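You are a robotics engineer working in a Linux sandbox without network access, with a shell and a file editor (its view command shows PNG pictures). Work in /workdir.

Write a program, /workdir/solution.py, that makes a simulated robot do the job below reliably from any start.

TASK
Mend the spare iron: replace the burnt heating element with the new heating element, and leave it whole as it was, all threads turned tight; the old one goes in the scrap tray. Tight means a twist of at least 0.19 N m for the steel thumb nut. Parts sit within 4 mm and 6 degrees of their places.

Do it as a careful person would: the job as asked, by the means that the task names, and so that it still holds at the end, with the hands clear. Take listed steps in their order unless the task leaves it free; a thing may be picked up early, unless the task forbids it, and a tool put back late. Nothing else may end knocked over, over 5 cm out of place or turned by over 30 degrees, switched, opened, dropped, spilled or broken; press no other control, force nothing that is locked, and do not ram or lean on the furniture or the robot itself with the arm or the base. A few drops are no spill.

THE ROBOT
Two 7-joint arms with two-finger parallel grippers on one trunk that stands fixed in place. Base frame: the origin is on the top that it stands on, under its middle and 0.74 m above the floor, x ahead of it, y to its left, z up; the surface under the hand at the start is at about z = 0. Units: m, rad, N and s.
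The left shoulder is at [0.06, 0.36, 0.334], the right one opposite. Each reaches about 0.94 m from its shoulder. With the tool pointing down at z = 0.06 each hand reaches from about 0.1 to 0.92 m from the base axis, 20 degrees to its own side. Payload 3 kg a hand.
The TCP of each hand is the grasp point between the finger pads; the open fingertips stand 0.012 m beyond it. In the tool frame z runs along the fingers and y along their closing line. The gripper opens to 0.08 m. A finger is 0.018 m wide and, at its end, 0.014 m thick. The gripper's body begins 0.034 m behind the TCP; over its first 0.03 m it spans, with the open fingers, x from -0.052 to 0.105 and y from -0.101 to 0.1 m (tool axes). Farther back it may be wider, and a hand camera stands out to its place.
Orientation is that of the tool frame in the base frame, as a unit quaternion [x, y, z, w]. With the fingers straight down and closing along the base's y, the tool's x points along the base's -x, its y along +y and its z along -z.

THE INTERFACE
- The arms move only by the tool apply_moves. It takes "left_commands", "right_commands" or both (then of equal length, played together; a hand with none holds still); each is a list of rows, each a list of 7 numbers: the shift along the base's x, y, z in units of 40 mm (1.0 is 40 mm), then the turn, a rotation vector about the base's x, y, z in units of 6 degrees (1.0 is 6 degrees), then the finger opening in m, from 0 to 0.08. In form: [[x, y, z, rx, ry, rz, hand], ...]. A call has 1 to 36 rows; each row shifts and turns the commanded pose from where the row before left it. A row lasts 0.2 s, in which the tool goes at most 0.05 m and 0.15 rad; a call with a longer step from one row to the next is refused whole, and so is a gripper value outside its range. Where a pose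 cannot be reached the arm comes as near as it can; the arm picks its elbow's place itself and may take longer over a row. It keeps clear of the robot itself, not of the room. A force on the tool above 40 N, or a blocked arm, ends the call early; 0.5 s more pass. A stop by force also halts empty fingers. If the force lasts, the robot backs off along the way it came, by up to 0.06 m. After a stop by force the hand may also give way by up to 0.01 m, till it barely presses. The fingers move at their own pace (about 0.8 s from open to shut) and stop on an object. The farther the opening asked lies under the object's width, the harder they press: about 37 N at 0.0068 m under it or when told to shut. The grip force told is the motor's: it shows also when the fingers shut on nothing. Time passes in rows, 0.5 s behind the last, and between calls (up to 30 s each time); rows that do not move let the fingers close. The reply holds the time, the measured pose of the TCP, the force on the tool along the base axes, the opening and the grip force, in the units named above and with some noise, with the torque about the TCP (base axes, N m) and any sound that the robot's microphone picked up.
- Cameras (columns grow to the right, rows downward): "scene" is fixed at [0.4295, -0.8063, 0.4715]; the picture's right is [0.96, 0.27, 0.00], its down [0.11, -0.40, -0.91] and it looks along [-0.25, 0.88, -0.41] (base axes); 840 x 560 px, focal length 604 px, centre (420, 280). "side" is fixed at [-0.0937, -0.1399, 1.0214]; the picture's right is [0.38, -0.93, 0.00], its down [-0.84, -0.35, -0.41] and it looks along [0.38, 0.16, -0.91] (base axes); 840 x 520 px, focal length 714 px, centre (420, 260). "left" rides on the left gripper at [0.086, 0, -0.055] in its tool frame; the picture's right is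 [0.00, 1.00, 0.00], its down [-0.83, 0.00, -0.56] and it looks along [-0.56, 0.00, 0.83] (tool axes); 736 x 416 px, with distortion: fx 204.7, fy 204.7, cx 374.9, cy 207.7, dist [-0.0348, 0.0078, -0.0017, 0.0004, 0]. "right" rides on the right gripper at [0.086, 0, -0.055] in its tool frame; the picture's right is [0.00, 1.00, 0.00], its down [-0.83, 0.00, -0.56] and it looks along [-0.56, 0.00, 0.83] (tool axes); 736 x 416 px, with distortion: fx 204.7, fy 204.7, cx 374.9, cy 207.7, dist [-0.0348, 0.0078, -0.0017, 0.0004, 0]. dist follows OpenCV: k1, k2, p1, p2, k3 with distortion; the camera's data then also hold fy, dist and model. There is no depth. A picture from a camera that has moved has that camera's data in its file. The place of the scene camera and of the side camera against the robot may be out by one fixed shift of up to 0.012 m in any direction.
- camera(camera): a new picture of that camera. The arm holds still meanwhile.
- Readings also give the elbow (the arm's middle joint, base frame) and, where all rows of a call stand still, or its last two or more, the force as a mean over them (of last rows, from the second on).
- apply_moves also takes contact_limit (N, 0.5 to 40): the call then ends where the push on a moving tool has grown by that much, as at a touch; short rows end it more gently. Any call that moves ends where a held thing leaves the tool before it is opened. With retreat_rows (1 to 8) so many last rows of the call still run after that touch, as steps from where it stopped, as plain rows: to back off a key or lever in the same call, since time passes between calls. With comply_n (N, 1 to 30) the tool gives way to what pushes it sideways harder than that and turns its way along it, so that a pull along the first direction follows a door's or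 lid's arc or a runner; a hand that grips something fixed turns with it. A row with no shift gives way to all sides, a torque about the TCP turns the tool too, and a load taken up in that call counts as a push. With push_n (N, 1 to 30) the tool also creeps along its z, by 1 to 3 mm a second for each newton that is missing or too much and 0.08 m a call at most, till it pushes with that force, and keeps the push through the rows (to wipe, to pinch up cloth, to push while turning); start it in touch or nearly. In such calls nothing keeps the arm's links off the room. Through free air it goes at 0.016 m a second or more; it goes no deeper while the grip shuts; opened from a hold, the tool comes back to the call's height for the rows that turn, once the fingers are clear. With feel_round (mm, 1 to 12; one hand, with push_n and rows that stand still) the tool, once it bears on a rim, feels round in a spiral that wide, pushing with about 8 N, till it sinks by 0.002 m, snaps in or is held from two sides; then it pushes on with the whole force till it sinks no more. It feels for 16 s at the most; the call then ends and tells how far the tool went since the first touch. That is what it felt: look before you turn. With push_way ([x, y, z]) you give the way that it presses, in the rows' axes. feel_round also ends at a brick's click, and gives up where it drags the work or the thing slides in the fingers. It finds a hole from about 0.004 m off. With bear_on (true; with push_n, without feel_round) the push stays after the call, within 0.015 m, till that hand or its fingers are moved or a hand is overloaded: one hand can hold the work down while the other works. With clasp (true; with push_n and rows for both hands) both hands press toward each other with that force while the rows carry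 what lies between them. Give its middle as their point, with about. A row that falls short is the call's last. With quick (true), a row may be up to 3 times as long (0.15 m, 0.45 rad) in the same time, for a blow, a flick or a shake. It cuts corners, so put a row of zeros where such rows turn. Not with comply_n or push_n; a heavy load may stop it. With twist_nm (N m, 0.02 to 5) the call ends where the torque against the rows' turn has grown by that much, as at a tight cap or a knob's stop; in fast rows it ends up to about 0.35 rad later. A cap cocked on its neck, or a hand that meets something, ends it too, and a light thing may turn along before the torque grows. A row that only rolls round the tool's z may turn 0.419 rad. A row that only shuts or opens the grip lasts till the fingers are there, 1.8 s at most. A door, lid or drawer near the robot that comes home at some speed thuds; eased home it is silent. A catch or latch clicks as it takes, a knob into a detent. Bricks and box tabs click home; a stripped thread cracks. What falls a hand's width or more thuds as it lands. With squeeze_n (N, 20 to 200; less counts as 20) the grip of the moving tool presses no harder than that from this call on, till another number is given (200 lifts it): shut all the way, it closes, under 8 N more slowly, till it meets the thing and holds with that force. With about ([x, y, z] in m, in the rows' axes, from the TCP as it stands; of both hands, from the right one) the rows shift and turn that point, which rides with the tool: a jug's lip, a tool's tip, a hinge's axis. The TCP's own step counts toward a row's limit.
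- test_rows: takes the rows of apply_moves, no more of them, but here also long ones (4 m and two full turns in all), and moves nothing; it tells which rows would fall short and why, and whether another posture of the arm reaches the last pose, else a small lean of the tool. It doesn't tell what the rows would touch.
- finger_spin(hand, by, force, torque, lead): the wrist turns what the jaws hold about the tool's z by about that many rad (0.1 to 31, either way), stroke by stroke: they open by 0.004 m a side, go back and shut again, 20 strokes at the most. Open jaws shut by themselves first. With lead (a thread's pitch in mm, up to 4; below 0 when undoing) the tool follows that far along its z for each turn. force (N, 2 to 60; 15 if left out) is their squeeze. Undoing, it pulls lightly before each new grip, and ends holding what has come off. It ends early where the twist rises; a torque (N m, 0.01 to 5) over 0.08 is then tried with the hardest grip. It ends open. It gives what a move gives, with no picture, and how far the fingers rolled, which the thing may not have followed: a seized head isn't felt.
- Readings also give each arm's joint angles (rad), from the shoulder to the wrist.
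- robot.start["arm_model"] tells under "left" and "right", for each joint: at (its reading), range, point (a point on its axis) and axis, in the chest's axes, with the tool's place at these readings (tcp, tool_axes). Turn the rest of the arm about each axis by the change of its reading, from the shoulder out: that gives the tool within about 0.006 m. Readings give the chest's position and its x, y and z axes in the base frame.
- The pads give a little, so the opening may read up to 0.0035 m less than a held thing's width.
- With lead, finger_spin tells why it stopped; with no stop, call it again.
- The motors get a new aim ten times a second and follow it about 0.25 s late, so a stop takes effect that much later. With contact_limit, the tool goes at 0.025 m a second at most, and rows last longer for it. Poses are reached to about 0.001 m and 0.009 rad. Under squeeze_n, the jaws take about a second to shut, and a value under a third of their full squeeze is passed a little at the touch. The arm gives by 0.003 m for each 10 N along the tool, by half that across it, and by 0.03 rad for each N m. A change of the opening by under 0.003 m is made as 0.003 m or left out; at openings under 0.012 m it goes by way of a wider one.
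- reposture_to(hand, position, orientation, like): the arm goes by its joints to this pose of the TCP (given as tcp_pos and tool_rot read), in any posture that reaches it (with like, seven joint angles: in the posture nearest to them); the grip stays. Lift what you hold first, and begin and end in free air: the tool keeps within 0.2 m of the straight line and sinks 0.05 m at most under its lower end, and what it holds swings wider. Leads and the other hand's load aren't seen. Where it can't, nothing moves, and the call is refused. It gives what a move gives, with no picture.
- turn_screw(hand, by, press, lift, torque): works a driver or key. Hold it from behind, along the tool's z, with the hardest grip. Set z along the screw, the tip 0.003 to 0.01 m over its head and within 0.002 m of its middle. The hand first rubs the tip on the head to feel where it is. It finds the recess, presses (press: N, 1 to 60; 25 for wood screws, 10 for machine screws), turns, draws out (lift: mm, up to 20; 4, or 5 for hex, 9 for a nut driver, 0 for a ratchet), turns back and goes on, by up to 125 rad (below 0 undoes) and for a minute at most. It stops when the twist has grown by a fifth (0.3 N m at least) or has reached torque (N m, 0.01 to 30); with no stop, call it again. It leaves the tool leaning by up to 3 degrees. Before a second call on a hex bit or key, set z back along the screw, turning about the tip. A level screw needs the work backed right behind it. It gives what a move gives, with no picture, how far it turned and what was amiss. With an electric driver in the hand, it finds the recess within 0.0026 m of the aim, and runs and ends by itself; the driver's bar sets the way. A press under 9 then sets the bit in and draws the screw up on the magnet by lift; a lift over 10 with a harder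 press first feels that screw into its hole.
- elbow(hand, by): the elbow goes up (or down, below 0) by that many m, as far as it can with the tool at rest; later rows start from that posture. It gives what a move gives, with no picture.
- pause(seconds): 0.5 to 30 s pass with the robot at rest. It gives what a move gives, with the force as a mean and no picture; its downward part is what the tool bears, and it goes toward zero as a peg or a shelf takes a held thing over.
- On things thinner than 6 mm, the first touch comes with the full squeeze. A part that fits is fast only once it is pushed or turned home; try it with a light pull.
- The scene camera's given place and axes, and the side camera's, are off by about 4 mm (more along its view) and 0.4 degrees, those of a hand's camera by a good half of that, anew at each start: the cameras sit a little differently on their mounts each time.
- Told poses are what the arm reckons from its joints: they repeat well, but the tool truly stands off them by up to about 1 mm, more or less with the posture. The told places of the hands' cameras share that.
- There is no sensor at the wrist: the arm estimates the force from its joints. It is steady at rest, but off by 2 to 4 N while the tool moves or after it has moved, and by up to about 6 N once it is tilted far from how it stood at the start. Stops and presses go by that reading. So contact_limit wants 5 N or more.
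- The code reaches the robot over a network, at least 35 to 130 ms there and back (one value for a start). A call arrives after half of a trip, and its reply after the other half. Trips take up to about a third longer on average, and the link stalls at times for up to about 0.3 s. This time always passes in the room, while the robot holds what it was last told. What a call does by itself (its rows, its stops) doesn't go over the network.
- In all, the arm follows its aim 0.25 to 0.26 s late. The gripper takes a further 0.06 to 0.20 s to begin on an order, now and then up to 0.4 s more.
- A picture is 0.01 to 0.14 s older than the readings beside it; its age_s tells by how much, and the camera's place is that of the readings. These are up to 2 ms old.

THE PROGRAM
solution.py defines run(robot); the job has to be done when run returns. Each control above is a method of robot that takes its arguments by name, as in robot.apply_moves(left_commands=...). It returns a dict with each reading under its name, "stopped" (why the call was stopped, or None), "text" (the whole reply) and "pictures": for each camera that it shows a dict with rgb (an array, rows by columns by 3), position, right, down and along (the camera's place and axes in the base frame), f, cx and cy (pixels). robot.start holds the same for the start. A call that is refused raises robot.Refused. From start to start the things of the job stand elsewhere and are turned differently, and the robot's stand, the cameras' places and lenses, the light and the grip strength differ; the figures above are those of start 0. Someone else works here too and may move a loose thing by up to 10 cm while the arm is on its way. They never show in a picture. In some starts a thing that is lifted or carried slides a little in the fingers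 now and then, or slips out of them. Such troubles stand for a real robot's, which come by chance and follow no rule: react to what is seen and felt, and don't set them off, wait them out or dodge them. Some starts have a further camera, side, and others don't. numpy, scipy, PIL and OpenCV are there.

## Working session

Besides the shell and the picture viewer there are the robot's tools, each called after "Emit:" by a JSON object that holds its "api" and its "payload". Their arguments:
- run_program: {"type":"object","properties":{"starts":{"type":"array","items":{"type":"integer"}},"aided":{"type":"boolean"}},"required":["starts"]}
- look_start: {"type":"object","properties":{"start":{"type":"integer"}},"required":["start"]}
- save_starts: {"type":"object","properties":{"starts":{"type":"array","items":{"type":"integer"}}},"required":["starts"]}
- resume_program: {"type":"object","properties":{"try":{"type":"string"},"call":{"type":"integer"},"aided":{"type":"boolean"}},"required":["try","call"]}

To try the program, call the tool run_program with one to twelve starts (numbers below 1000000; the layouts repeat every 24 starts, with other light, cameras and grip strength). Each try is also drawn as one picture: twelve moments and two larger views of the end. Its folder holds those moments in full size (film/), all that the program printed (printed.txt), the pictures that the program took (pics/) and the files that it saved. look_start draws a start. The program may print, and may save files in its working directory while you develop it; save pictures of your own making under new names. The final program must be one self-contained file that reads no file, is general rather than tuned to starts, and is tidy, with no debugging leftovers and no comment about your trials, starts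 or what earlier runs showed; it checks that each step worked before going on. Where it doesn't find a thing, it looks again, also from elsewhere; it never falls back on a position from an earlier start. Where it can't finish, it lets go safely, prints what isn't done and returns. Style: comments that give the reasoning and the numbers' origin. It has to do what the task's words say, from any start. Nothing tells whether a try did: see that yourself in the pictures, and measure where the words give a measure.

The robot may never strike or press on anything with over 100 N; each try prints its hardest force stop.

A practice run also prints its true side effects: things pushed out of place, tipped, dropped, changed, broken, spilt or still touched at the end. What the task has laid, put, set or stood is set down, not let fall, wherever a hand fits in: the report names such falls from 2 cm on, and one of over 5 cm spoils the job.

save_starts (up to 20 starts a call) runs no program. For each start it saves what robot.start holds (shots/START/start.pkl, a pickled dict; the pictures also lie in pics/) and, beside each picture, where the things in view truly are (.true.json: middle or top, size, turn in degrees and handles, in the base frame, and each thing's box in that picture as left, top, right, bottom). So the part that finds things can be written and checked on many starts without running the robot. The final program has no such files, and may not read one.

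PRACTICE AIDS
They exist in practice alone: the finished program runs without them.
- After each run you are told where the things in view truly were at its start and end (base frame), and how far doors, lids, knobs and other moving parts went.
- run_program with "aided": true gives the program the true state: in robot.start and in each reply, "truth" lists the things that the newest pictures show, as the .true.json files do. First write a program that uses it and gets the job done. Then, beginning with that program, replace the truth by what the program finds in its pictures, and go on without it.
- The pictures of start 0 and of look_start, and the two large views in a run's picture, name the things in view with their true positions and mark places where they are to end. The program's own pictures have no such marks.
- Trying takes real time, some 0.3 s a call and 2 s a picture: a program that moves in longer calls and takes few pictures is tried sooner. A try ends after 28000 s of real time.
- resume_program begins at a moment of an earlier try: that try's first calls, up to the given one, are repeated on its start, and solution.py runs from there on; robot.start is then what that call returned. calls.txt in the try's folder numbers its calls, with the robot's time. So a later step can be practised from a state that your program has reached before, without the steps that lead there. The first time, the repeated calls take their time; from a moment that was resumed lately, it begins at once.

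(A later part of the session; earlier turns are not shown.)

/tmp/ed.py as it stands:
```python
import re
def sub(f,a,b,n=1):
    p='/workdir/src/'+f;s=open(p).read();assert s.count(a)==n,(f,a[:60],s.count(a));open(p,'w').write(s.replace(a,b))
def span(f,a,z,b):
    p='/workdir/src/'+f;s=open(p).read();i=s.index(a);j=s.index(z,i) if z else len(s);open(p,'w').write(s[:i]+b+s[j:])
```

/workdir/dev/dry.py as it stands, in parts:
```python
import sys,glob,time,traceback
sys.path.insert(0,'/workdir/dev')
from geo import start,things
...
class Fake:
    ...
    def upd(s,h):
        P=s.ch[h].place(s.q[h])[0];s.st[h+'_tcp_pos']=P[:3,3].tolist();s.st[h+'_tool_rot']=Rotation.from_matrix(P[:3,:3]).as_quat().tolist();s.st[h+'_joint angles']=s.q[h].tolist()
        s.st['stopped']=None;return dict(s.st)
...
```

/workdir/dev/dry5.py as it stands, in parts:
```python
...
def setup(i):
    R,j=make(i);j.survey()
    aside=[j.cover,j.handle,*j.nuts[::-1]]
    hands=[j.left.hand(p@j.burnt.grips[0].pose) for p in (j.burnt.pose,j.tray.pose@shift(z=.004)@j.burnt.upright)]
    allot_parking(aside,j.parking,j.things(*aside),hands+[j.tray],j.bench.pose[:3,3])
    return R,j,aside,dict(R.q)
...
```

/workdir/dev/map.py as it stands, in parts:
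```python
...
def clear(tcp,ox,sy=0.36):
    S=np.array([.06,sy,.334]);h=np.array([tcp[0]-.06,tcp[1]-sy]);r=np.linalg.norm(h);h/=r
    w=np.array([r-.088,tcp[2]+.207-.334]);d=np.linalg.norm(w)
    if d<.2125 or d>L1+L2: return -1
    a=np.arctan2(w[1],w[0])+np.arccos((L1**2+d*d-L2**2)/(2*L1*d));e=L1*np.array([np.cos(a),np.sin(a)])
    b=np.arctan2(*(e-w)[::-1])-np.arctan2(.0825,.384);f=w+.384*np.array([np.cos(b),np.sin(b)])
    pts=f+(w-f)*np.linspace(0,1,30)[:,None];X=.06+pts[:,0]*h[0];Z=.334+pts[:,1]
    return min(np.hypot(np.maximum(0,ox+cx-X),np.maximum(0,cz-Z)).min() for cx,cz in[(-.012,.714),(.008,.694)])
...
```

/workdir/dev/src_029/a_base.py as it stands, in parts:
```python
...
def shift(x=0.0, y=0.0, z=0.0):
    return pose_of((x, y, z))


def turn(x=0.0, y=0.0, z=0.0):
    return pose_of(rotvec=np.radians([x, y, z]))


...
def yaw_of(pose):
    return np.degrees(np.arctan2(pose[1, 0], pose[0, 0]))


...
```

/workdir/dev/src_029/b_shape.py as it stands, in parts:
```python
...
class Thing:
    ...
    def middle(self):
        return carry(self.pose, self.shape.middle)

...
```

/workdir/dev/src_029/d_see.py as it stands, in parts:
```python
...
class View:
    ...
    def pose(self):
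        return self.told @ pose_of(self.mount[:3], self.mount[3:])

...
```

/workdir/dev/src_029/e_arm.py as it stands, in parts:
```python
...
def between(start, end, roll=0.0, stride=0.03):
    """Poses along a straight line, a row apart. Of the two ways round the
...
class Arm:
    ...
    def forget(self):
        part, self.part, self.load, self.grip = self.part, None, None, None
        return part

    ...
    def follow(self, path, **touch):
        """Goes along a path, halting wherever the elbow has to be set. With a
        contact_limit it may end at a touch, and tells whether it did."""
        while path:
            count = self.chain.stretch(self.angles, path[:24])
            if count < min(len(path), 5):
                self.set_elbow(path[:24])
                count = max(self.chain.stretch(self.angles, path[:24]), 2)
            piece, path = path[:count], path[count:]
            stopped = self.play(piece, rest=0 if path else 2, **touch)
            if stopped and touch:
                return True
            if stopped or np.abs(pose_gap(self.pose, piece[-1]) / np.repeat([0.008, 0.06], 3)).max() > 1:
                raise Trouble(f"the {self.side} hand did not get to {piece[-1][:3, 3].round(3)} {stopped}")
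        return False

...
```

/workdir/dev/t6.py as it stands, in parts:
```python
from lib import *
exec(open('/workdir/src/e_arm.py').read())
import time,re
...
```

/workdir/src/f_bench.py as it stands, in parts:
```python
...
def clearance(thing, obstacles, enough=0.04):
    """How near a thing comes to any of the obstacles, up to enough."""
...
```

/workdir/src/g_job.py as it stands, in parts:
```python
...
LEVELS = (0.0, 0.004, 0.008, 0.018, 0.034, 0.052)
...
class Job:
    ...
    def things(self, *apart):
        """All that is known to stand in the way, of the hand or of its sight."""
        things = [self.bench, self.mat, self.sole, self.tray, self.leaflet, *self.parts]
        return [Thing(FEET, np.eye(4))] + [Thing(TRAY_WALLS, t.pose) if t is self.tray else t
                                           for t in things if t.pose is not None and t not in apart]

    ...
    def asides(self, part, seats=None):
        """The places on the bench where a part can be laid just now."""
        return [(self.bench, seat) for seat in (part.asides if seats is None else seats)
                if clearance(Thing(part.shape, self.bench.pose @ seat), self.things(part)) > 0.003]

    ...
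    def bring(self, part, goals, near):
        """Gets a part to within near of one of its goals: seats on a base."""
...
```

```bash
cd /workdir; cat > /tmp/e5.py <<'E'
import sys;sys.path.insert(0,'/workdir/dev')
from ed import *
sub('e_arm.py',"""            piece, path = path[:count], path[count:]
""","""            # Over a long way the elbow's drift is hard to foresee, so it is read anew in between.
            count = count if touch else min(count, 12)
            piece, path = path[:count], path[count:]
""")
E
python3 /tmp/e5.py; cd dev; export OMP_NUM_THREADS=1; (timeout 570 python3 dry.py 0 1 2 3 4 5 6 7 8 9 10 11 > /tmp/d1.txt 2>&1 &  timeout 570 python3 dry.py 12 13 14 15 16 17 18 19 20 21 22 23 > /tmp/d2.txt 2>&1; wait); cat /tmp/d1.txt /tmp/d2.txt | sed -E 's/ (r|f|h|c|b):l0//g; s/ rp [0-9]+//; s/ spin.*//; s/ cpu [0-9]+//' | cut -c1-120
```

```text
0 n:r5(9s) [0>0] n:l0 ok el 41 low 10 joint 0.01 room [6, 1, 46, 48]
1 n:l0 ok el 31 low 10 joint 0.09 room [1, 0, 23, 21]
2 n:r19 [0>0] n:l0 ok el 31 low 10 joint 0.04 room [6, 9, 49, 31]
3 n:r0 ok el 44 low 10 joint 0.06 room [1, 1, 24, 46]
4 n:r0 ok el 41 low 10 joint 0.05 room [1, 2, 46, 23]
5 n:r0 ok el 38 low 10 joint 0.08 room [0, 0, 31, 27]
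6 n:r0 ok el 39 low 8 joint 0.06 room [1, 1, 45, 53]
7 n:r10 [0>0] n:r0 ok el 44 low 10 joint 0.03 room [1, 0, 1, 29]
8 n:r0 ok el 52 low 10 joint 0.02 room [2, 0, 23, 59]
9 n:r16(4s) [0>0] n:r0 ok el 51 low 10 joint 0.03 room [5, 1, 23, 38]
10 n:l0 ok el 44 low 10 joint 0.06 room [3, 0, 23, 39]
11 n:r0 ok el 45 low 10 joint 0.03 room [4, -1, 23, 41]
12 n:l0 ok el 38 low 9 joint 0.02 room [4, -3, 10, 42]
13 n:l0 ok el 39 low 10 joint 0.09 room [1, 1, 29, 53]
14 n:l0 ok el 34 low 10 joint 0.08 room [1, 3, 9, 39]
15 n:r0 ok el 40 low 10 joint 0.03 room [1, 2, 48, 58]
16 n:r0 ok el 38 low 8 joint 0.06 room [2, -1, 45, 64]
17 n:r16 [0>0] n:l0 ok el 41 low 10 joint 0.06 room [2, 2, 49, 35]
18 n:r0 ok el 37 low 10 joint 0.01 room [0, 2, 75, 12]
19 r:l1 n:r0 r:l1 ok el 29 low 10 joint 0.05 room [5, 0, 46, 70]
20 n:r1 [0>0] n:r0 ok el 48 low 11 joint 0.03 room [3, 0, 30, 43]
21 n:r2(4s) ok el 51 low 10 joint 0.03 room [1, 3, 46, 51]
22 n:r1(5s) [0>0] n:r0 ok el 41 low 10 joint -0.01 room [0, 1, 30, 71]
23 n:r0 ok el 31 low 10 joint 0.07 room [5, 1, 30, 48]
```

```bash
cd /workdir/dev; export OMP_NUM_THREADS=1; cat > dry6.py <<'E'
# dry test: the new element or the tray moved by someone
from dry5 import *
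for i in range(int(sys.argv[1]),int(sys.argv[2])):
    R,j,aside,q=setup(i);new0,tray0=j.new.pose,j.tray.pose
    for kind,n in (('new',0),('new',1),('tray',0),('tray',1)):
        rng=np.random.default_rng([i,n,kind=='new']);R.q.update(q);j.tray.pose=tray0;j.new.pose=new0
        for a in (j.left,j.right): a.forget();a.readings.update(R.upd(a.side))
        j.arm=j.left
        for p in aside:p.pose=j.bench.pose@p.asides[0]
        j.burnt.pose=j.tray.pose@shift(z=.004)@j.burnt.upright if kind=='new' else j.sole.pose
        t=j.new if kind=='new' else j.tray;home=t.pose
        for _ in range(200):
            a=rng.uniform(0,2*np.pi);d=rng.uniform(.04,.1);t.pose=shift(d*np.cos(a),d*np.sin(a))@home
            if clearance(t,j.things(t))>.005:break
        else: continue
        goals=[(j.sole,j.new.seat)] if kind=='new' else [(j.tray, turn(z=yaw) @ shift(x, y, LEVELS[1]) @ j.burnt.upright) for yaw in (0, 180) for x in (0, -0.012, 0.012) for y in (0, -0.012, 0.012)]
        p=t.middle.round(3);t0=time.time();j.out.clear()
        try: j.bring(j.new if kind=='new' else j.burnt,goals,.004);res='ok'
        except Trouble as e: res='FAIL '+str(e)[-50:]
        print(i,kind,n,p[:2],(p-j.bench.pose[:3,3])[:2].round(2),round(yaw_of(home)),' '.join(j.out),res,f'cpu {time.time()-t0:.0f}',flush=True)
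E
(python3 dry6.py 0 12 > /tmp/m1.txt 2>&1 &  python3 dry6.py 12 24 > /tmp/m2.txt 2>&1; wait); cat /tmp/m1.txt /tmp/m2.txt > /tmp/m.txt; wc -l /tmp/m.txt; grep -c '>0\]' /tmp/m.txt; grep -v " ok cpu" /tmp/m.txt | cut -c1-140
```

```text
96 /tmp/m.txt
19
1 tray 0 [0.149 0.159] [-0.09  0.26] 4  FAIL nt can be taken by neither hand as it seems to lie cpu 3
2 tray 0 [0.339 0.319] [0.05 0.37] -21  FAIL nt can be taken by neither hand as it seems to lie cpu 4
4 tray 0 [0.232 0.265] [-0.    0.32] 5  FAIL nt can be taken by neither hand as it seems to lie cpu 4
10 tray 1 [0.256 0.262] [0.02 0.36] -15  FAIL nt can be taken by neither hand as it seems to lie cpu 3
21 tray 0 [0.232 0.24 ] [-0.    0.29] 8  FAIL nt can be taken by neither hand as it seems to lie cpu 4
```

```bash
cd /workdir; ls; ls src dev | head -100; wc -l src/*
```

```text
__pycache__
dev
pics
runs
shots
solution.py
src
start0
dev:
P.json
P2.json
a.jpg
a.png
b.jpg
build.sh
bundle.py
c.jpg
c.sh
d.jpg
d1.txt
d2.txt
data
dry.py
dry2.py
dry3.py
dry4.py
dry5.py
dry6.py
e1.py
e10.py
e11.py
e12.py
e13.py
e2.py
e3.py
e4.py
e5.py
e6.py
e7.py
e8.py
e9.py
ed.py
geo.py
kin.py
lib.py
m0.npy
m1.npy
m_scene0.jpg
m_scene1.jpg
m_side0.jpg
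m_side1.jpg
map.py
mk.sh
mont.py
ortho.py
rep.py
res.py
s.sh
shelf.py
src_025
src_027
src_028
src_029
sum.py
swv.py
t1.py
t10.py
t11.py
t12.py
t13.py
t14.py
t15.py
t16.py
t17.py
t18.py
t19.py
t2.py
t20.py
t21.py
t22.py
t23.py
t24.py
t25.py
t26.py
t27.py
t28.py
t29.py
t3.py
t30.py
t31.py
t32.py
t33.py
t34.py
t35.py
t36.py
t37.py
t38.py
t39.py
t4.py
t40.py
t41.py
t42.py
t43.py
t44.py
t45.py
t46.py
t47.py
t48.py
   79 src/a_base.py
  114 src/b_shape.py
  104 src/c_parts.py
  256 src/d_see.py
  285 src/e_arm.py
  209 src/f_bench.py
  643 src/g_job.py
 1690 total
```

```bash
cd /workdir; cat src/a_base.py src/b_shape.py src/c_parts.py
```

```text
import contextlib
import copy
import functools
import itertools

import cv2
import numpy as np
from scipy.spatial import ConvexHull
from scipy.spatial.transform import Rotation

UP = np.array([0.0, 0.0, 1.0])


class Trouble(Exception):
    """A step did not work; the text says what was seen or felt."""


# ---------------------------------------------------------------------------
# Poses are 4 x 4 matrices. Lengths are in metres; angles that are written
# out are in degrees.
# ---------------------------------------------------------------------------

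def pose_of(place=(0, 0, 0), rotvec=(0, 0, 0)):
    pose = np.eye(4)
    pose[:3, :3] = cv2.Rodrigues(np.asarray(rotvec, float))[0]
    pose[:3, 3] = place
    return pose


def shift(x=0.0, y=0.0, z=0.0):
    return pose_of((x, y, z))


def turn(x=0.0, y=0.0, z=0.0):
    return pose_of(rotvec=np.radians([x, y, z]))


def inverse(pose):
    return np.linalg.inv(pose)


def carry(pose, points):
    return np.asarray(points, float) @ pose[:3, :3].T + pose[:3, 3]


def rotvec_of(matrix):
    return Rotation.from_matrix(matrix[:3, :3]).as_rotvec()


def yaw_of(pose):
    return np.degrees(np.arctan2(pose[1, 0], pose[0, 0]))


def tilt_of(pose):
    return np.degrees(np.arccos(np.clip(pose[2, 2], -1, 1)))


def nudged(pose, step, about):
    """The pose shifted by step[:3] and turned by step[3:] about a point."""
    return pose_of(about + step[:3], step[3:]) @ pose_of(-about) @ pose


def pose_gap(start, end):
    """The shift and the turn, in the base's axes, from one pose to another."""
    return np.r_[end[:3, 3] - start[:3, 3], rotvec_of(end[:3, :3] @ start[:3, :3].T)]


def at_height(pose, z):
    return shift(z=z - pose[2, 3]) @ pose


def unit(vectors):
    return vectors / np.maximum(np.linalg.norm(vectors, axis=-1, keepdims=True), 1e-12)


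def dot(a, b):
    return np.sum(a * b, axis=-1)


# ---------------------------------------------------------------------------
# Shapes. A thing is a few convex lumps and flat marks. The same lumps give
# the edges to look for, tell what hides what, and keep the hand clear.
# ---------------------------------------------------------------------------

# What an edge looks like when it is crossed from the inside out.
ANY, DARK, BRIGHT, RED, BRASS, UNSEEN = range(6)


def box(xs, ys, zs):
    return np.array([(x, y, z) for x in xs for y in ys for z in zs], float)


def ring(x, y, z, rx, ry=None, power=2.0, count=24):
    """A level circle or ellipse; a power over 2 makes it squarer."""
    angle = np.arange(count) * 2 * np.pi / count
    c, s = (np.sign(v) * np.abs(v) ** (2 / power) for v in (np.cos(angle), np.sin(angle)))
    return np.column_stack([x + rx * c, y + (ry or rx) * s, np.full(count, z)])


def drum(x, y, zs, radius):
    return np.vstack([ring(x, y, z, radius) for z in zs])


def rod(start, end, radius):
    """A round bar between two points of the same height."""
    side = np.cross(UP, unit(np.subtract(end, start)))
    angle = np.arange(12)[:, None] * np.pi / 6
    section = radius * (np.cos(angle) * side + np.sin(angle) * UP)
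    return np.vstack([section + start, section + end])


class Shape:
    """lumps: (points, look of the outline, look of the sharp edges).
    marks: (closed curve, the way its face points, look)."""

    def __init__(self, lumps, marks=(), spacing=0.003):
        self.planes, self.corners, edges = [], [], []
        for points, outline, crease in lumps:
            hull = ConvexHull(points)
            self.planes.append(np.unique(hull.equations.round(7), axis=0))
            self.corners.append(points[hull.vertices])
            for face, others in enumerate(hull.neighbors):
                for k, other in enumerate(others):
                    n1, n2 = hull.equations[[face, other], :3]
                    if face < other and n1 @ n2 < 0.99999:
                        a, b = points[np.delete(hull.simplices[face], k)]
                        edges.append((a, b, n1, n2, n1 + n2, outline,
                                      crease if n1 @ n2 < 0.6 else UNSEEN))
        for curve, face, look in marks:
            for a, b in zip(curve, np.roll(curve, -1, axis=0)):
                edges.append((a, b, face, face, (a + b) / 2 - curve.mean(axis=0), look, look))
        a, b, n1, n2, out, outline, crease = map(np.array, zip(*edges))
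        length = np.linalg.norm(b - a, axis=1)
        count = np.ceil(length / spacing).astype(int)
        edge = np.repeat(np.arange(len(a)), count)
        share = np.concatenate([(np.arange(n) + 0.5) / n for n in count])
        self.points = a[edge] + share[:, None] * (b - a)[edge]
        self.along, self.length = unit(b - a)[edge], (length / count)[edge]
        self.n1, self.n2, self.out = n1[edge], n2[edge], out[edge]
        # Where two lumps join there is no edge to see.
        inward = 0.0005 * (self.n1 - self.n2)
        joint = np.minimum(self.distance(self.points + inward), self.distance(self.points - inward)) < -1e-5
        self.outline, self.crease = (np.where(joint, UNSEEN, look[edge]) for look in (outline, crease))
        self.vertices = np.vstack(self.corners)
        self.middle = (self.vertices.min(axis=0) + self.vertices.max(axis=0)) / 2
        self.radius = np.linalg.norm(self.vertices - self.middle, axis=1).max()
        # For clearance: the corners and edges, thinned to a point a centimetre.
        probes = np.vstack([self.vertices, self.points])
        self.probes = probes[np.unique(np.round(probes / 0.01), axis=0, return_index=True)[1]]

    def distance(self, points):
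        """A lower bound of each point's distance from the shape."""
        return np.min([(points @ p[:, :3].T + p[:, 3]).max(axis=-1) for p in self.planes], axis=0)

    def hides(self, eye, points):
        """Whether the line of sight to each point runs through a lump."""
        hidden = np.zeros(len(points), bool)
        for p in self.planes:
            # Lumps are shrunk by 0.3 mm, so that none hides its own edges.
            gap = p[:, :3] @ eye + p[:, 3] + 0.0003
            rate = (points - eye) @ p[:, :3].T + 1e-12
            cross = -gap / rate
            enter = np.where(rate < 0, cross, 0).max(axis=1).clip(0)
            leave = np.where(rate > 0, cross, 1).min(axis=1).clip(None, 1)
            hidden |= enter < leave
        return hidden


class Thing:
    """A shape at a pose. slack: how far the pose may be off along and about
    x, y and z. After a fit, seen is the length in pixels of its edges that
    were in view, and match the share of them that the pictures bear out."""

    def __init__(self, shape, pose, slack=None, pivot=None):
        self.shape, self.pose, self.slack, self.pivot = shape, pose, slack, pivot
        self.seen = self.match = 0.0

    @property
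    def middle(self):
        return carry(self.pose, self.shape.middle)

    @property
    def bottom(self):
        return carry(self.pose, self.shape.vertices)[:, 2].min()

    def distance(self, points):
        return self.shape.distance(carry(inverse(self.pose), points))

    def hides(self, eye, points):
        back = inverse(self.pose)
        return self.shape.hides(carry(back, eye), carry(back, points))


# ---------------------------------------------------------------------------
# The things of the job, with their measured sizes. The iron's parts are drawn
# where they sit in the whole iron: the origin is on the bench under the
# middle of its mat, and the nose points along -y.
# ---------------------------------------------------------------------------

STUDS = (0.058, -0.0396)     # y of the rear and of the front stud
STUD_TOP = 0.141


def outline(ys, halves, z):
    """The iron's plan at height z, from half widths along y, given in mm."""
    return np.array([(side * half, y, z) for y, half in zip(ys, halves) for side in (-1, 1)]) / 1000


def sole_shape():
    plate = ((-111, -100, -80, -60, -40, -20, 0, 25, 50, 80, 110.6),
             (0.5, 12.3, 28.8, 41, 49.5, 55.4, 58.8, 59.7, 59.4, 55.1, 47.1))
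    rib = ((-58, -38, 0, 77), (3, 17, 25, 25))
    lumps = [(np.vstack([outline(*plate, 16.5), outline(*plate, 17.8)]), BRIGHT, UNSEEN),
             (np.vstack([outline(*rib, 18), outline(*rib, 27)]), UNSEEN, UNSEEN)]
    return Shape(lumps + [(drum(0, y, (0.027, STUD_TOP), 0.0029), ANY, UNSEEN) for y in STUDS])


def element_shape():
    """A tube bent round the sole's rib, with a terminal block across its ends."""
    bends = [(0.032, 0.082), (0.032, 0.0), (0.0234, -0.04), (0.008, -0.064)]
    bends += [(-x, y) for x, y in bends[::-1]]
    tube = [rod((*a, 0.0228), (*b, 0.0228), 0.0045) for a, b in zip(bends, bends[1:])]
    block = box((-0.0342, 0.0342), (0.0803, 0.0948), (0.018, 0.042))
    terminals = [(ring(x, 0.0876, 0.042, 0.003, count=12), UP, ANY) for x in (-0.022, 0.022)]
    return Shape([(block, ANY, ANY)] + [(piece, ANY, UNSEEN) for piece in tube], terminals)


def cover_shape():
    """A shell with a bevelled top, two holes and a black knob with a white ring."""
    ys = np.array([-102, -85, -60, -40, -20, 0, 25, 50, 80, 110.4])
    halves = np.array([0.5, 17.3, 34.3, 43.5, 49.9, 54.2, 55.8, 55.3, 50.8, 43.3])
    shell = np.vstack([outline(ys, halves, 18), outline(0.975 * ys - 0.6, 0.978 * halves, 49.6),
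                       outline(0.947 * ys + 1.4, 0.929 * halves, 52)])
    foot = ring(0, 0.009, 0.0521, 0.016)
    knob = np.vstack([foot, ring(0, 0.009, 0.0706, 0.0147)])
    marks = [(ring(0, y, 0.052, 0.004, count=12), UP, ANY) for y in STUDS]
    marks += [(foot, UP, DARK), (ring(0, 0.009, 0.0706, 0.0104), UP, BRIGHT),
              (ring(0, 0.009, 0.0706, 0.0091), UP, DARK)]
    return Shape([(shell, ANY, UNSEEN), (knob, DARK, UNSEEN)], marks)


def handle_shape():
    """Two bored posts with flared feet, an oval bar between them, a red lamp."""
    lumps = []
    for y, foot in zip(STUDS, (0.0289, 0.0189)):
        sections = [ring(0, y, *size, power=3.2) for size in (
            (0.052, foot, 0.0186), (0.085, 0.0157, 0.0147), (0.112, 0.0161, 0.0159), (0.126, 0.0146, 0.0146))]
        lumps += [np.vstack(sections[:2]), np.vstack(sections[1:])]
    bar = [ring(0, 0.1104, y, 0.0157 * k, 0.0114 * k, power=2.4)[:, [0, 2, 1]]
           for y, k in ((-0.032, 0.87), (-0.01, 0.97), (0.009, 1), (0.028, 0.97), (0.05, 0.87))]
    lamp = box((-0.0192, -0.014), (-0.047, -0.0307), (0.1045, 0.1176))
    bores = [(ring(0, y, 0.126, 0.0042, count=12), UP, DARK) for y in STUDS]
    return Shape([(lump, DARK, UNSEEN) for lump in lumps + [np.vstack(bar)]] + [(lamp, RED, UNSEEN)], bores)


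def nut_shape():
    """A fluted head on a collar, drawn about its own axis at the height of its seat."""
    head = np.vstack([ring(0, 0, 0.1318, 0.0128), ring(0, 0, 0.143, 0.0118)])
    bore = [(ring(0, 0, z, 0.0032, count=12), face, DARK) for z, face in ((0.143, UP), (0.126, -UP))]
    return Shape([(head, ANY, ANY), (drum(0, 0, (0.126, 0.133), 0.0092), ANY, ANY)], bore, spacing=0.0015)


SOLE, ELEMENT, COVER, HANDLE, NUT = sole_shape(), element_shape(), cover_shape(), handle_shape(), nut_shape()
# The mat's edges are rounded, so it looks a little less than 155 x 260 x 8 mm.
MAT = Shape([(box((-0.0771, 0.0771), (-0.1294, 0.1294), (0.0017, 0.0068)), DARK, UNSEEN)])
TRAY = Shape([(np.vstack([box((-0.063, 0.063), (-0.107, 0.107), (0.0,)),
                          box((-0.065, 0.065), (-0.11, 0.11), (0.029,))]), RED, UNSEEN)], spacing=0.006)
# An A3 sheet that leans back at 59 degrees, and the prop behind it.
LEAFLET = Shape([(np.array([(x, y, z) for y in (-0.21, 0.21) for x, z in corners]), look, UNSEEN)
                 for corners, look in ((((-0.0965, 0.005), (0.061, 0.262), (0.063, 0.261)), BRIGHT),
                                       (((-0.09, 0.0), (0.061, 0.25), (0.0965, 0.0)), UNSEEN))], spacing=0.008)


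def gripper(opening):
    """The lumps of the hand in its tool frame; the last five show in its camera."""
    lumps = [box((-0.052, -0.026), (-0.018, 0.018), (-0.08, -0.044)),     # plug box
             box((0.026, 0.105), (-0.014, 0.014), (-0.09, -0.043)),       # camera
             drum(0, 0, (-0.26, -0.105), 0.05),                           # wrist
             box((-0.026, 0.026), (-0.101, 0.101), (-0.105, -0.034))]     # body
    for side in (-1, 1):
        pad = opening / 2 + np.array([0.0, 0.004, 0.014, 0.016, 0.036])
        lumps.append(box((-0.009, 0.009), side * pad[[0, 2]], (-0.004, 0.014)))
        lumps.append(np.vstack([box((-0.009, 0.009), side * pad[[1, 3]], (-0.002,)),
                                box((-0.014, 0.014), side * pad[[2, 4]], (-0.034,))]))
    return lumps


def solid(*lumps):
    """A shape that is only kept clear of, not looked for."""
    return Shape([(lump, UNSEEN, UNSEEN) for lump in lumps], spacing=0.01)


# The tray is found by its outline, but only its walls are in the way.
TRAY_WALLS = solid(*(box(x * np.array([0.062, 0.065]), (-0.11, 0.11), (0.0, 0.029)) for x in (-1, 1)),
                   *(box((-0.065, 0.065), y * np.array([0.107, 0.11]), (0.0, 0.029)) for y in (-1, 1)))
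```

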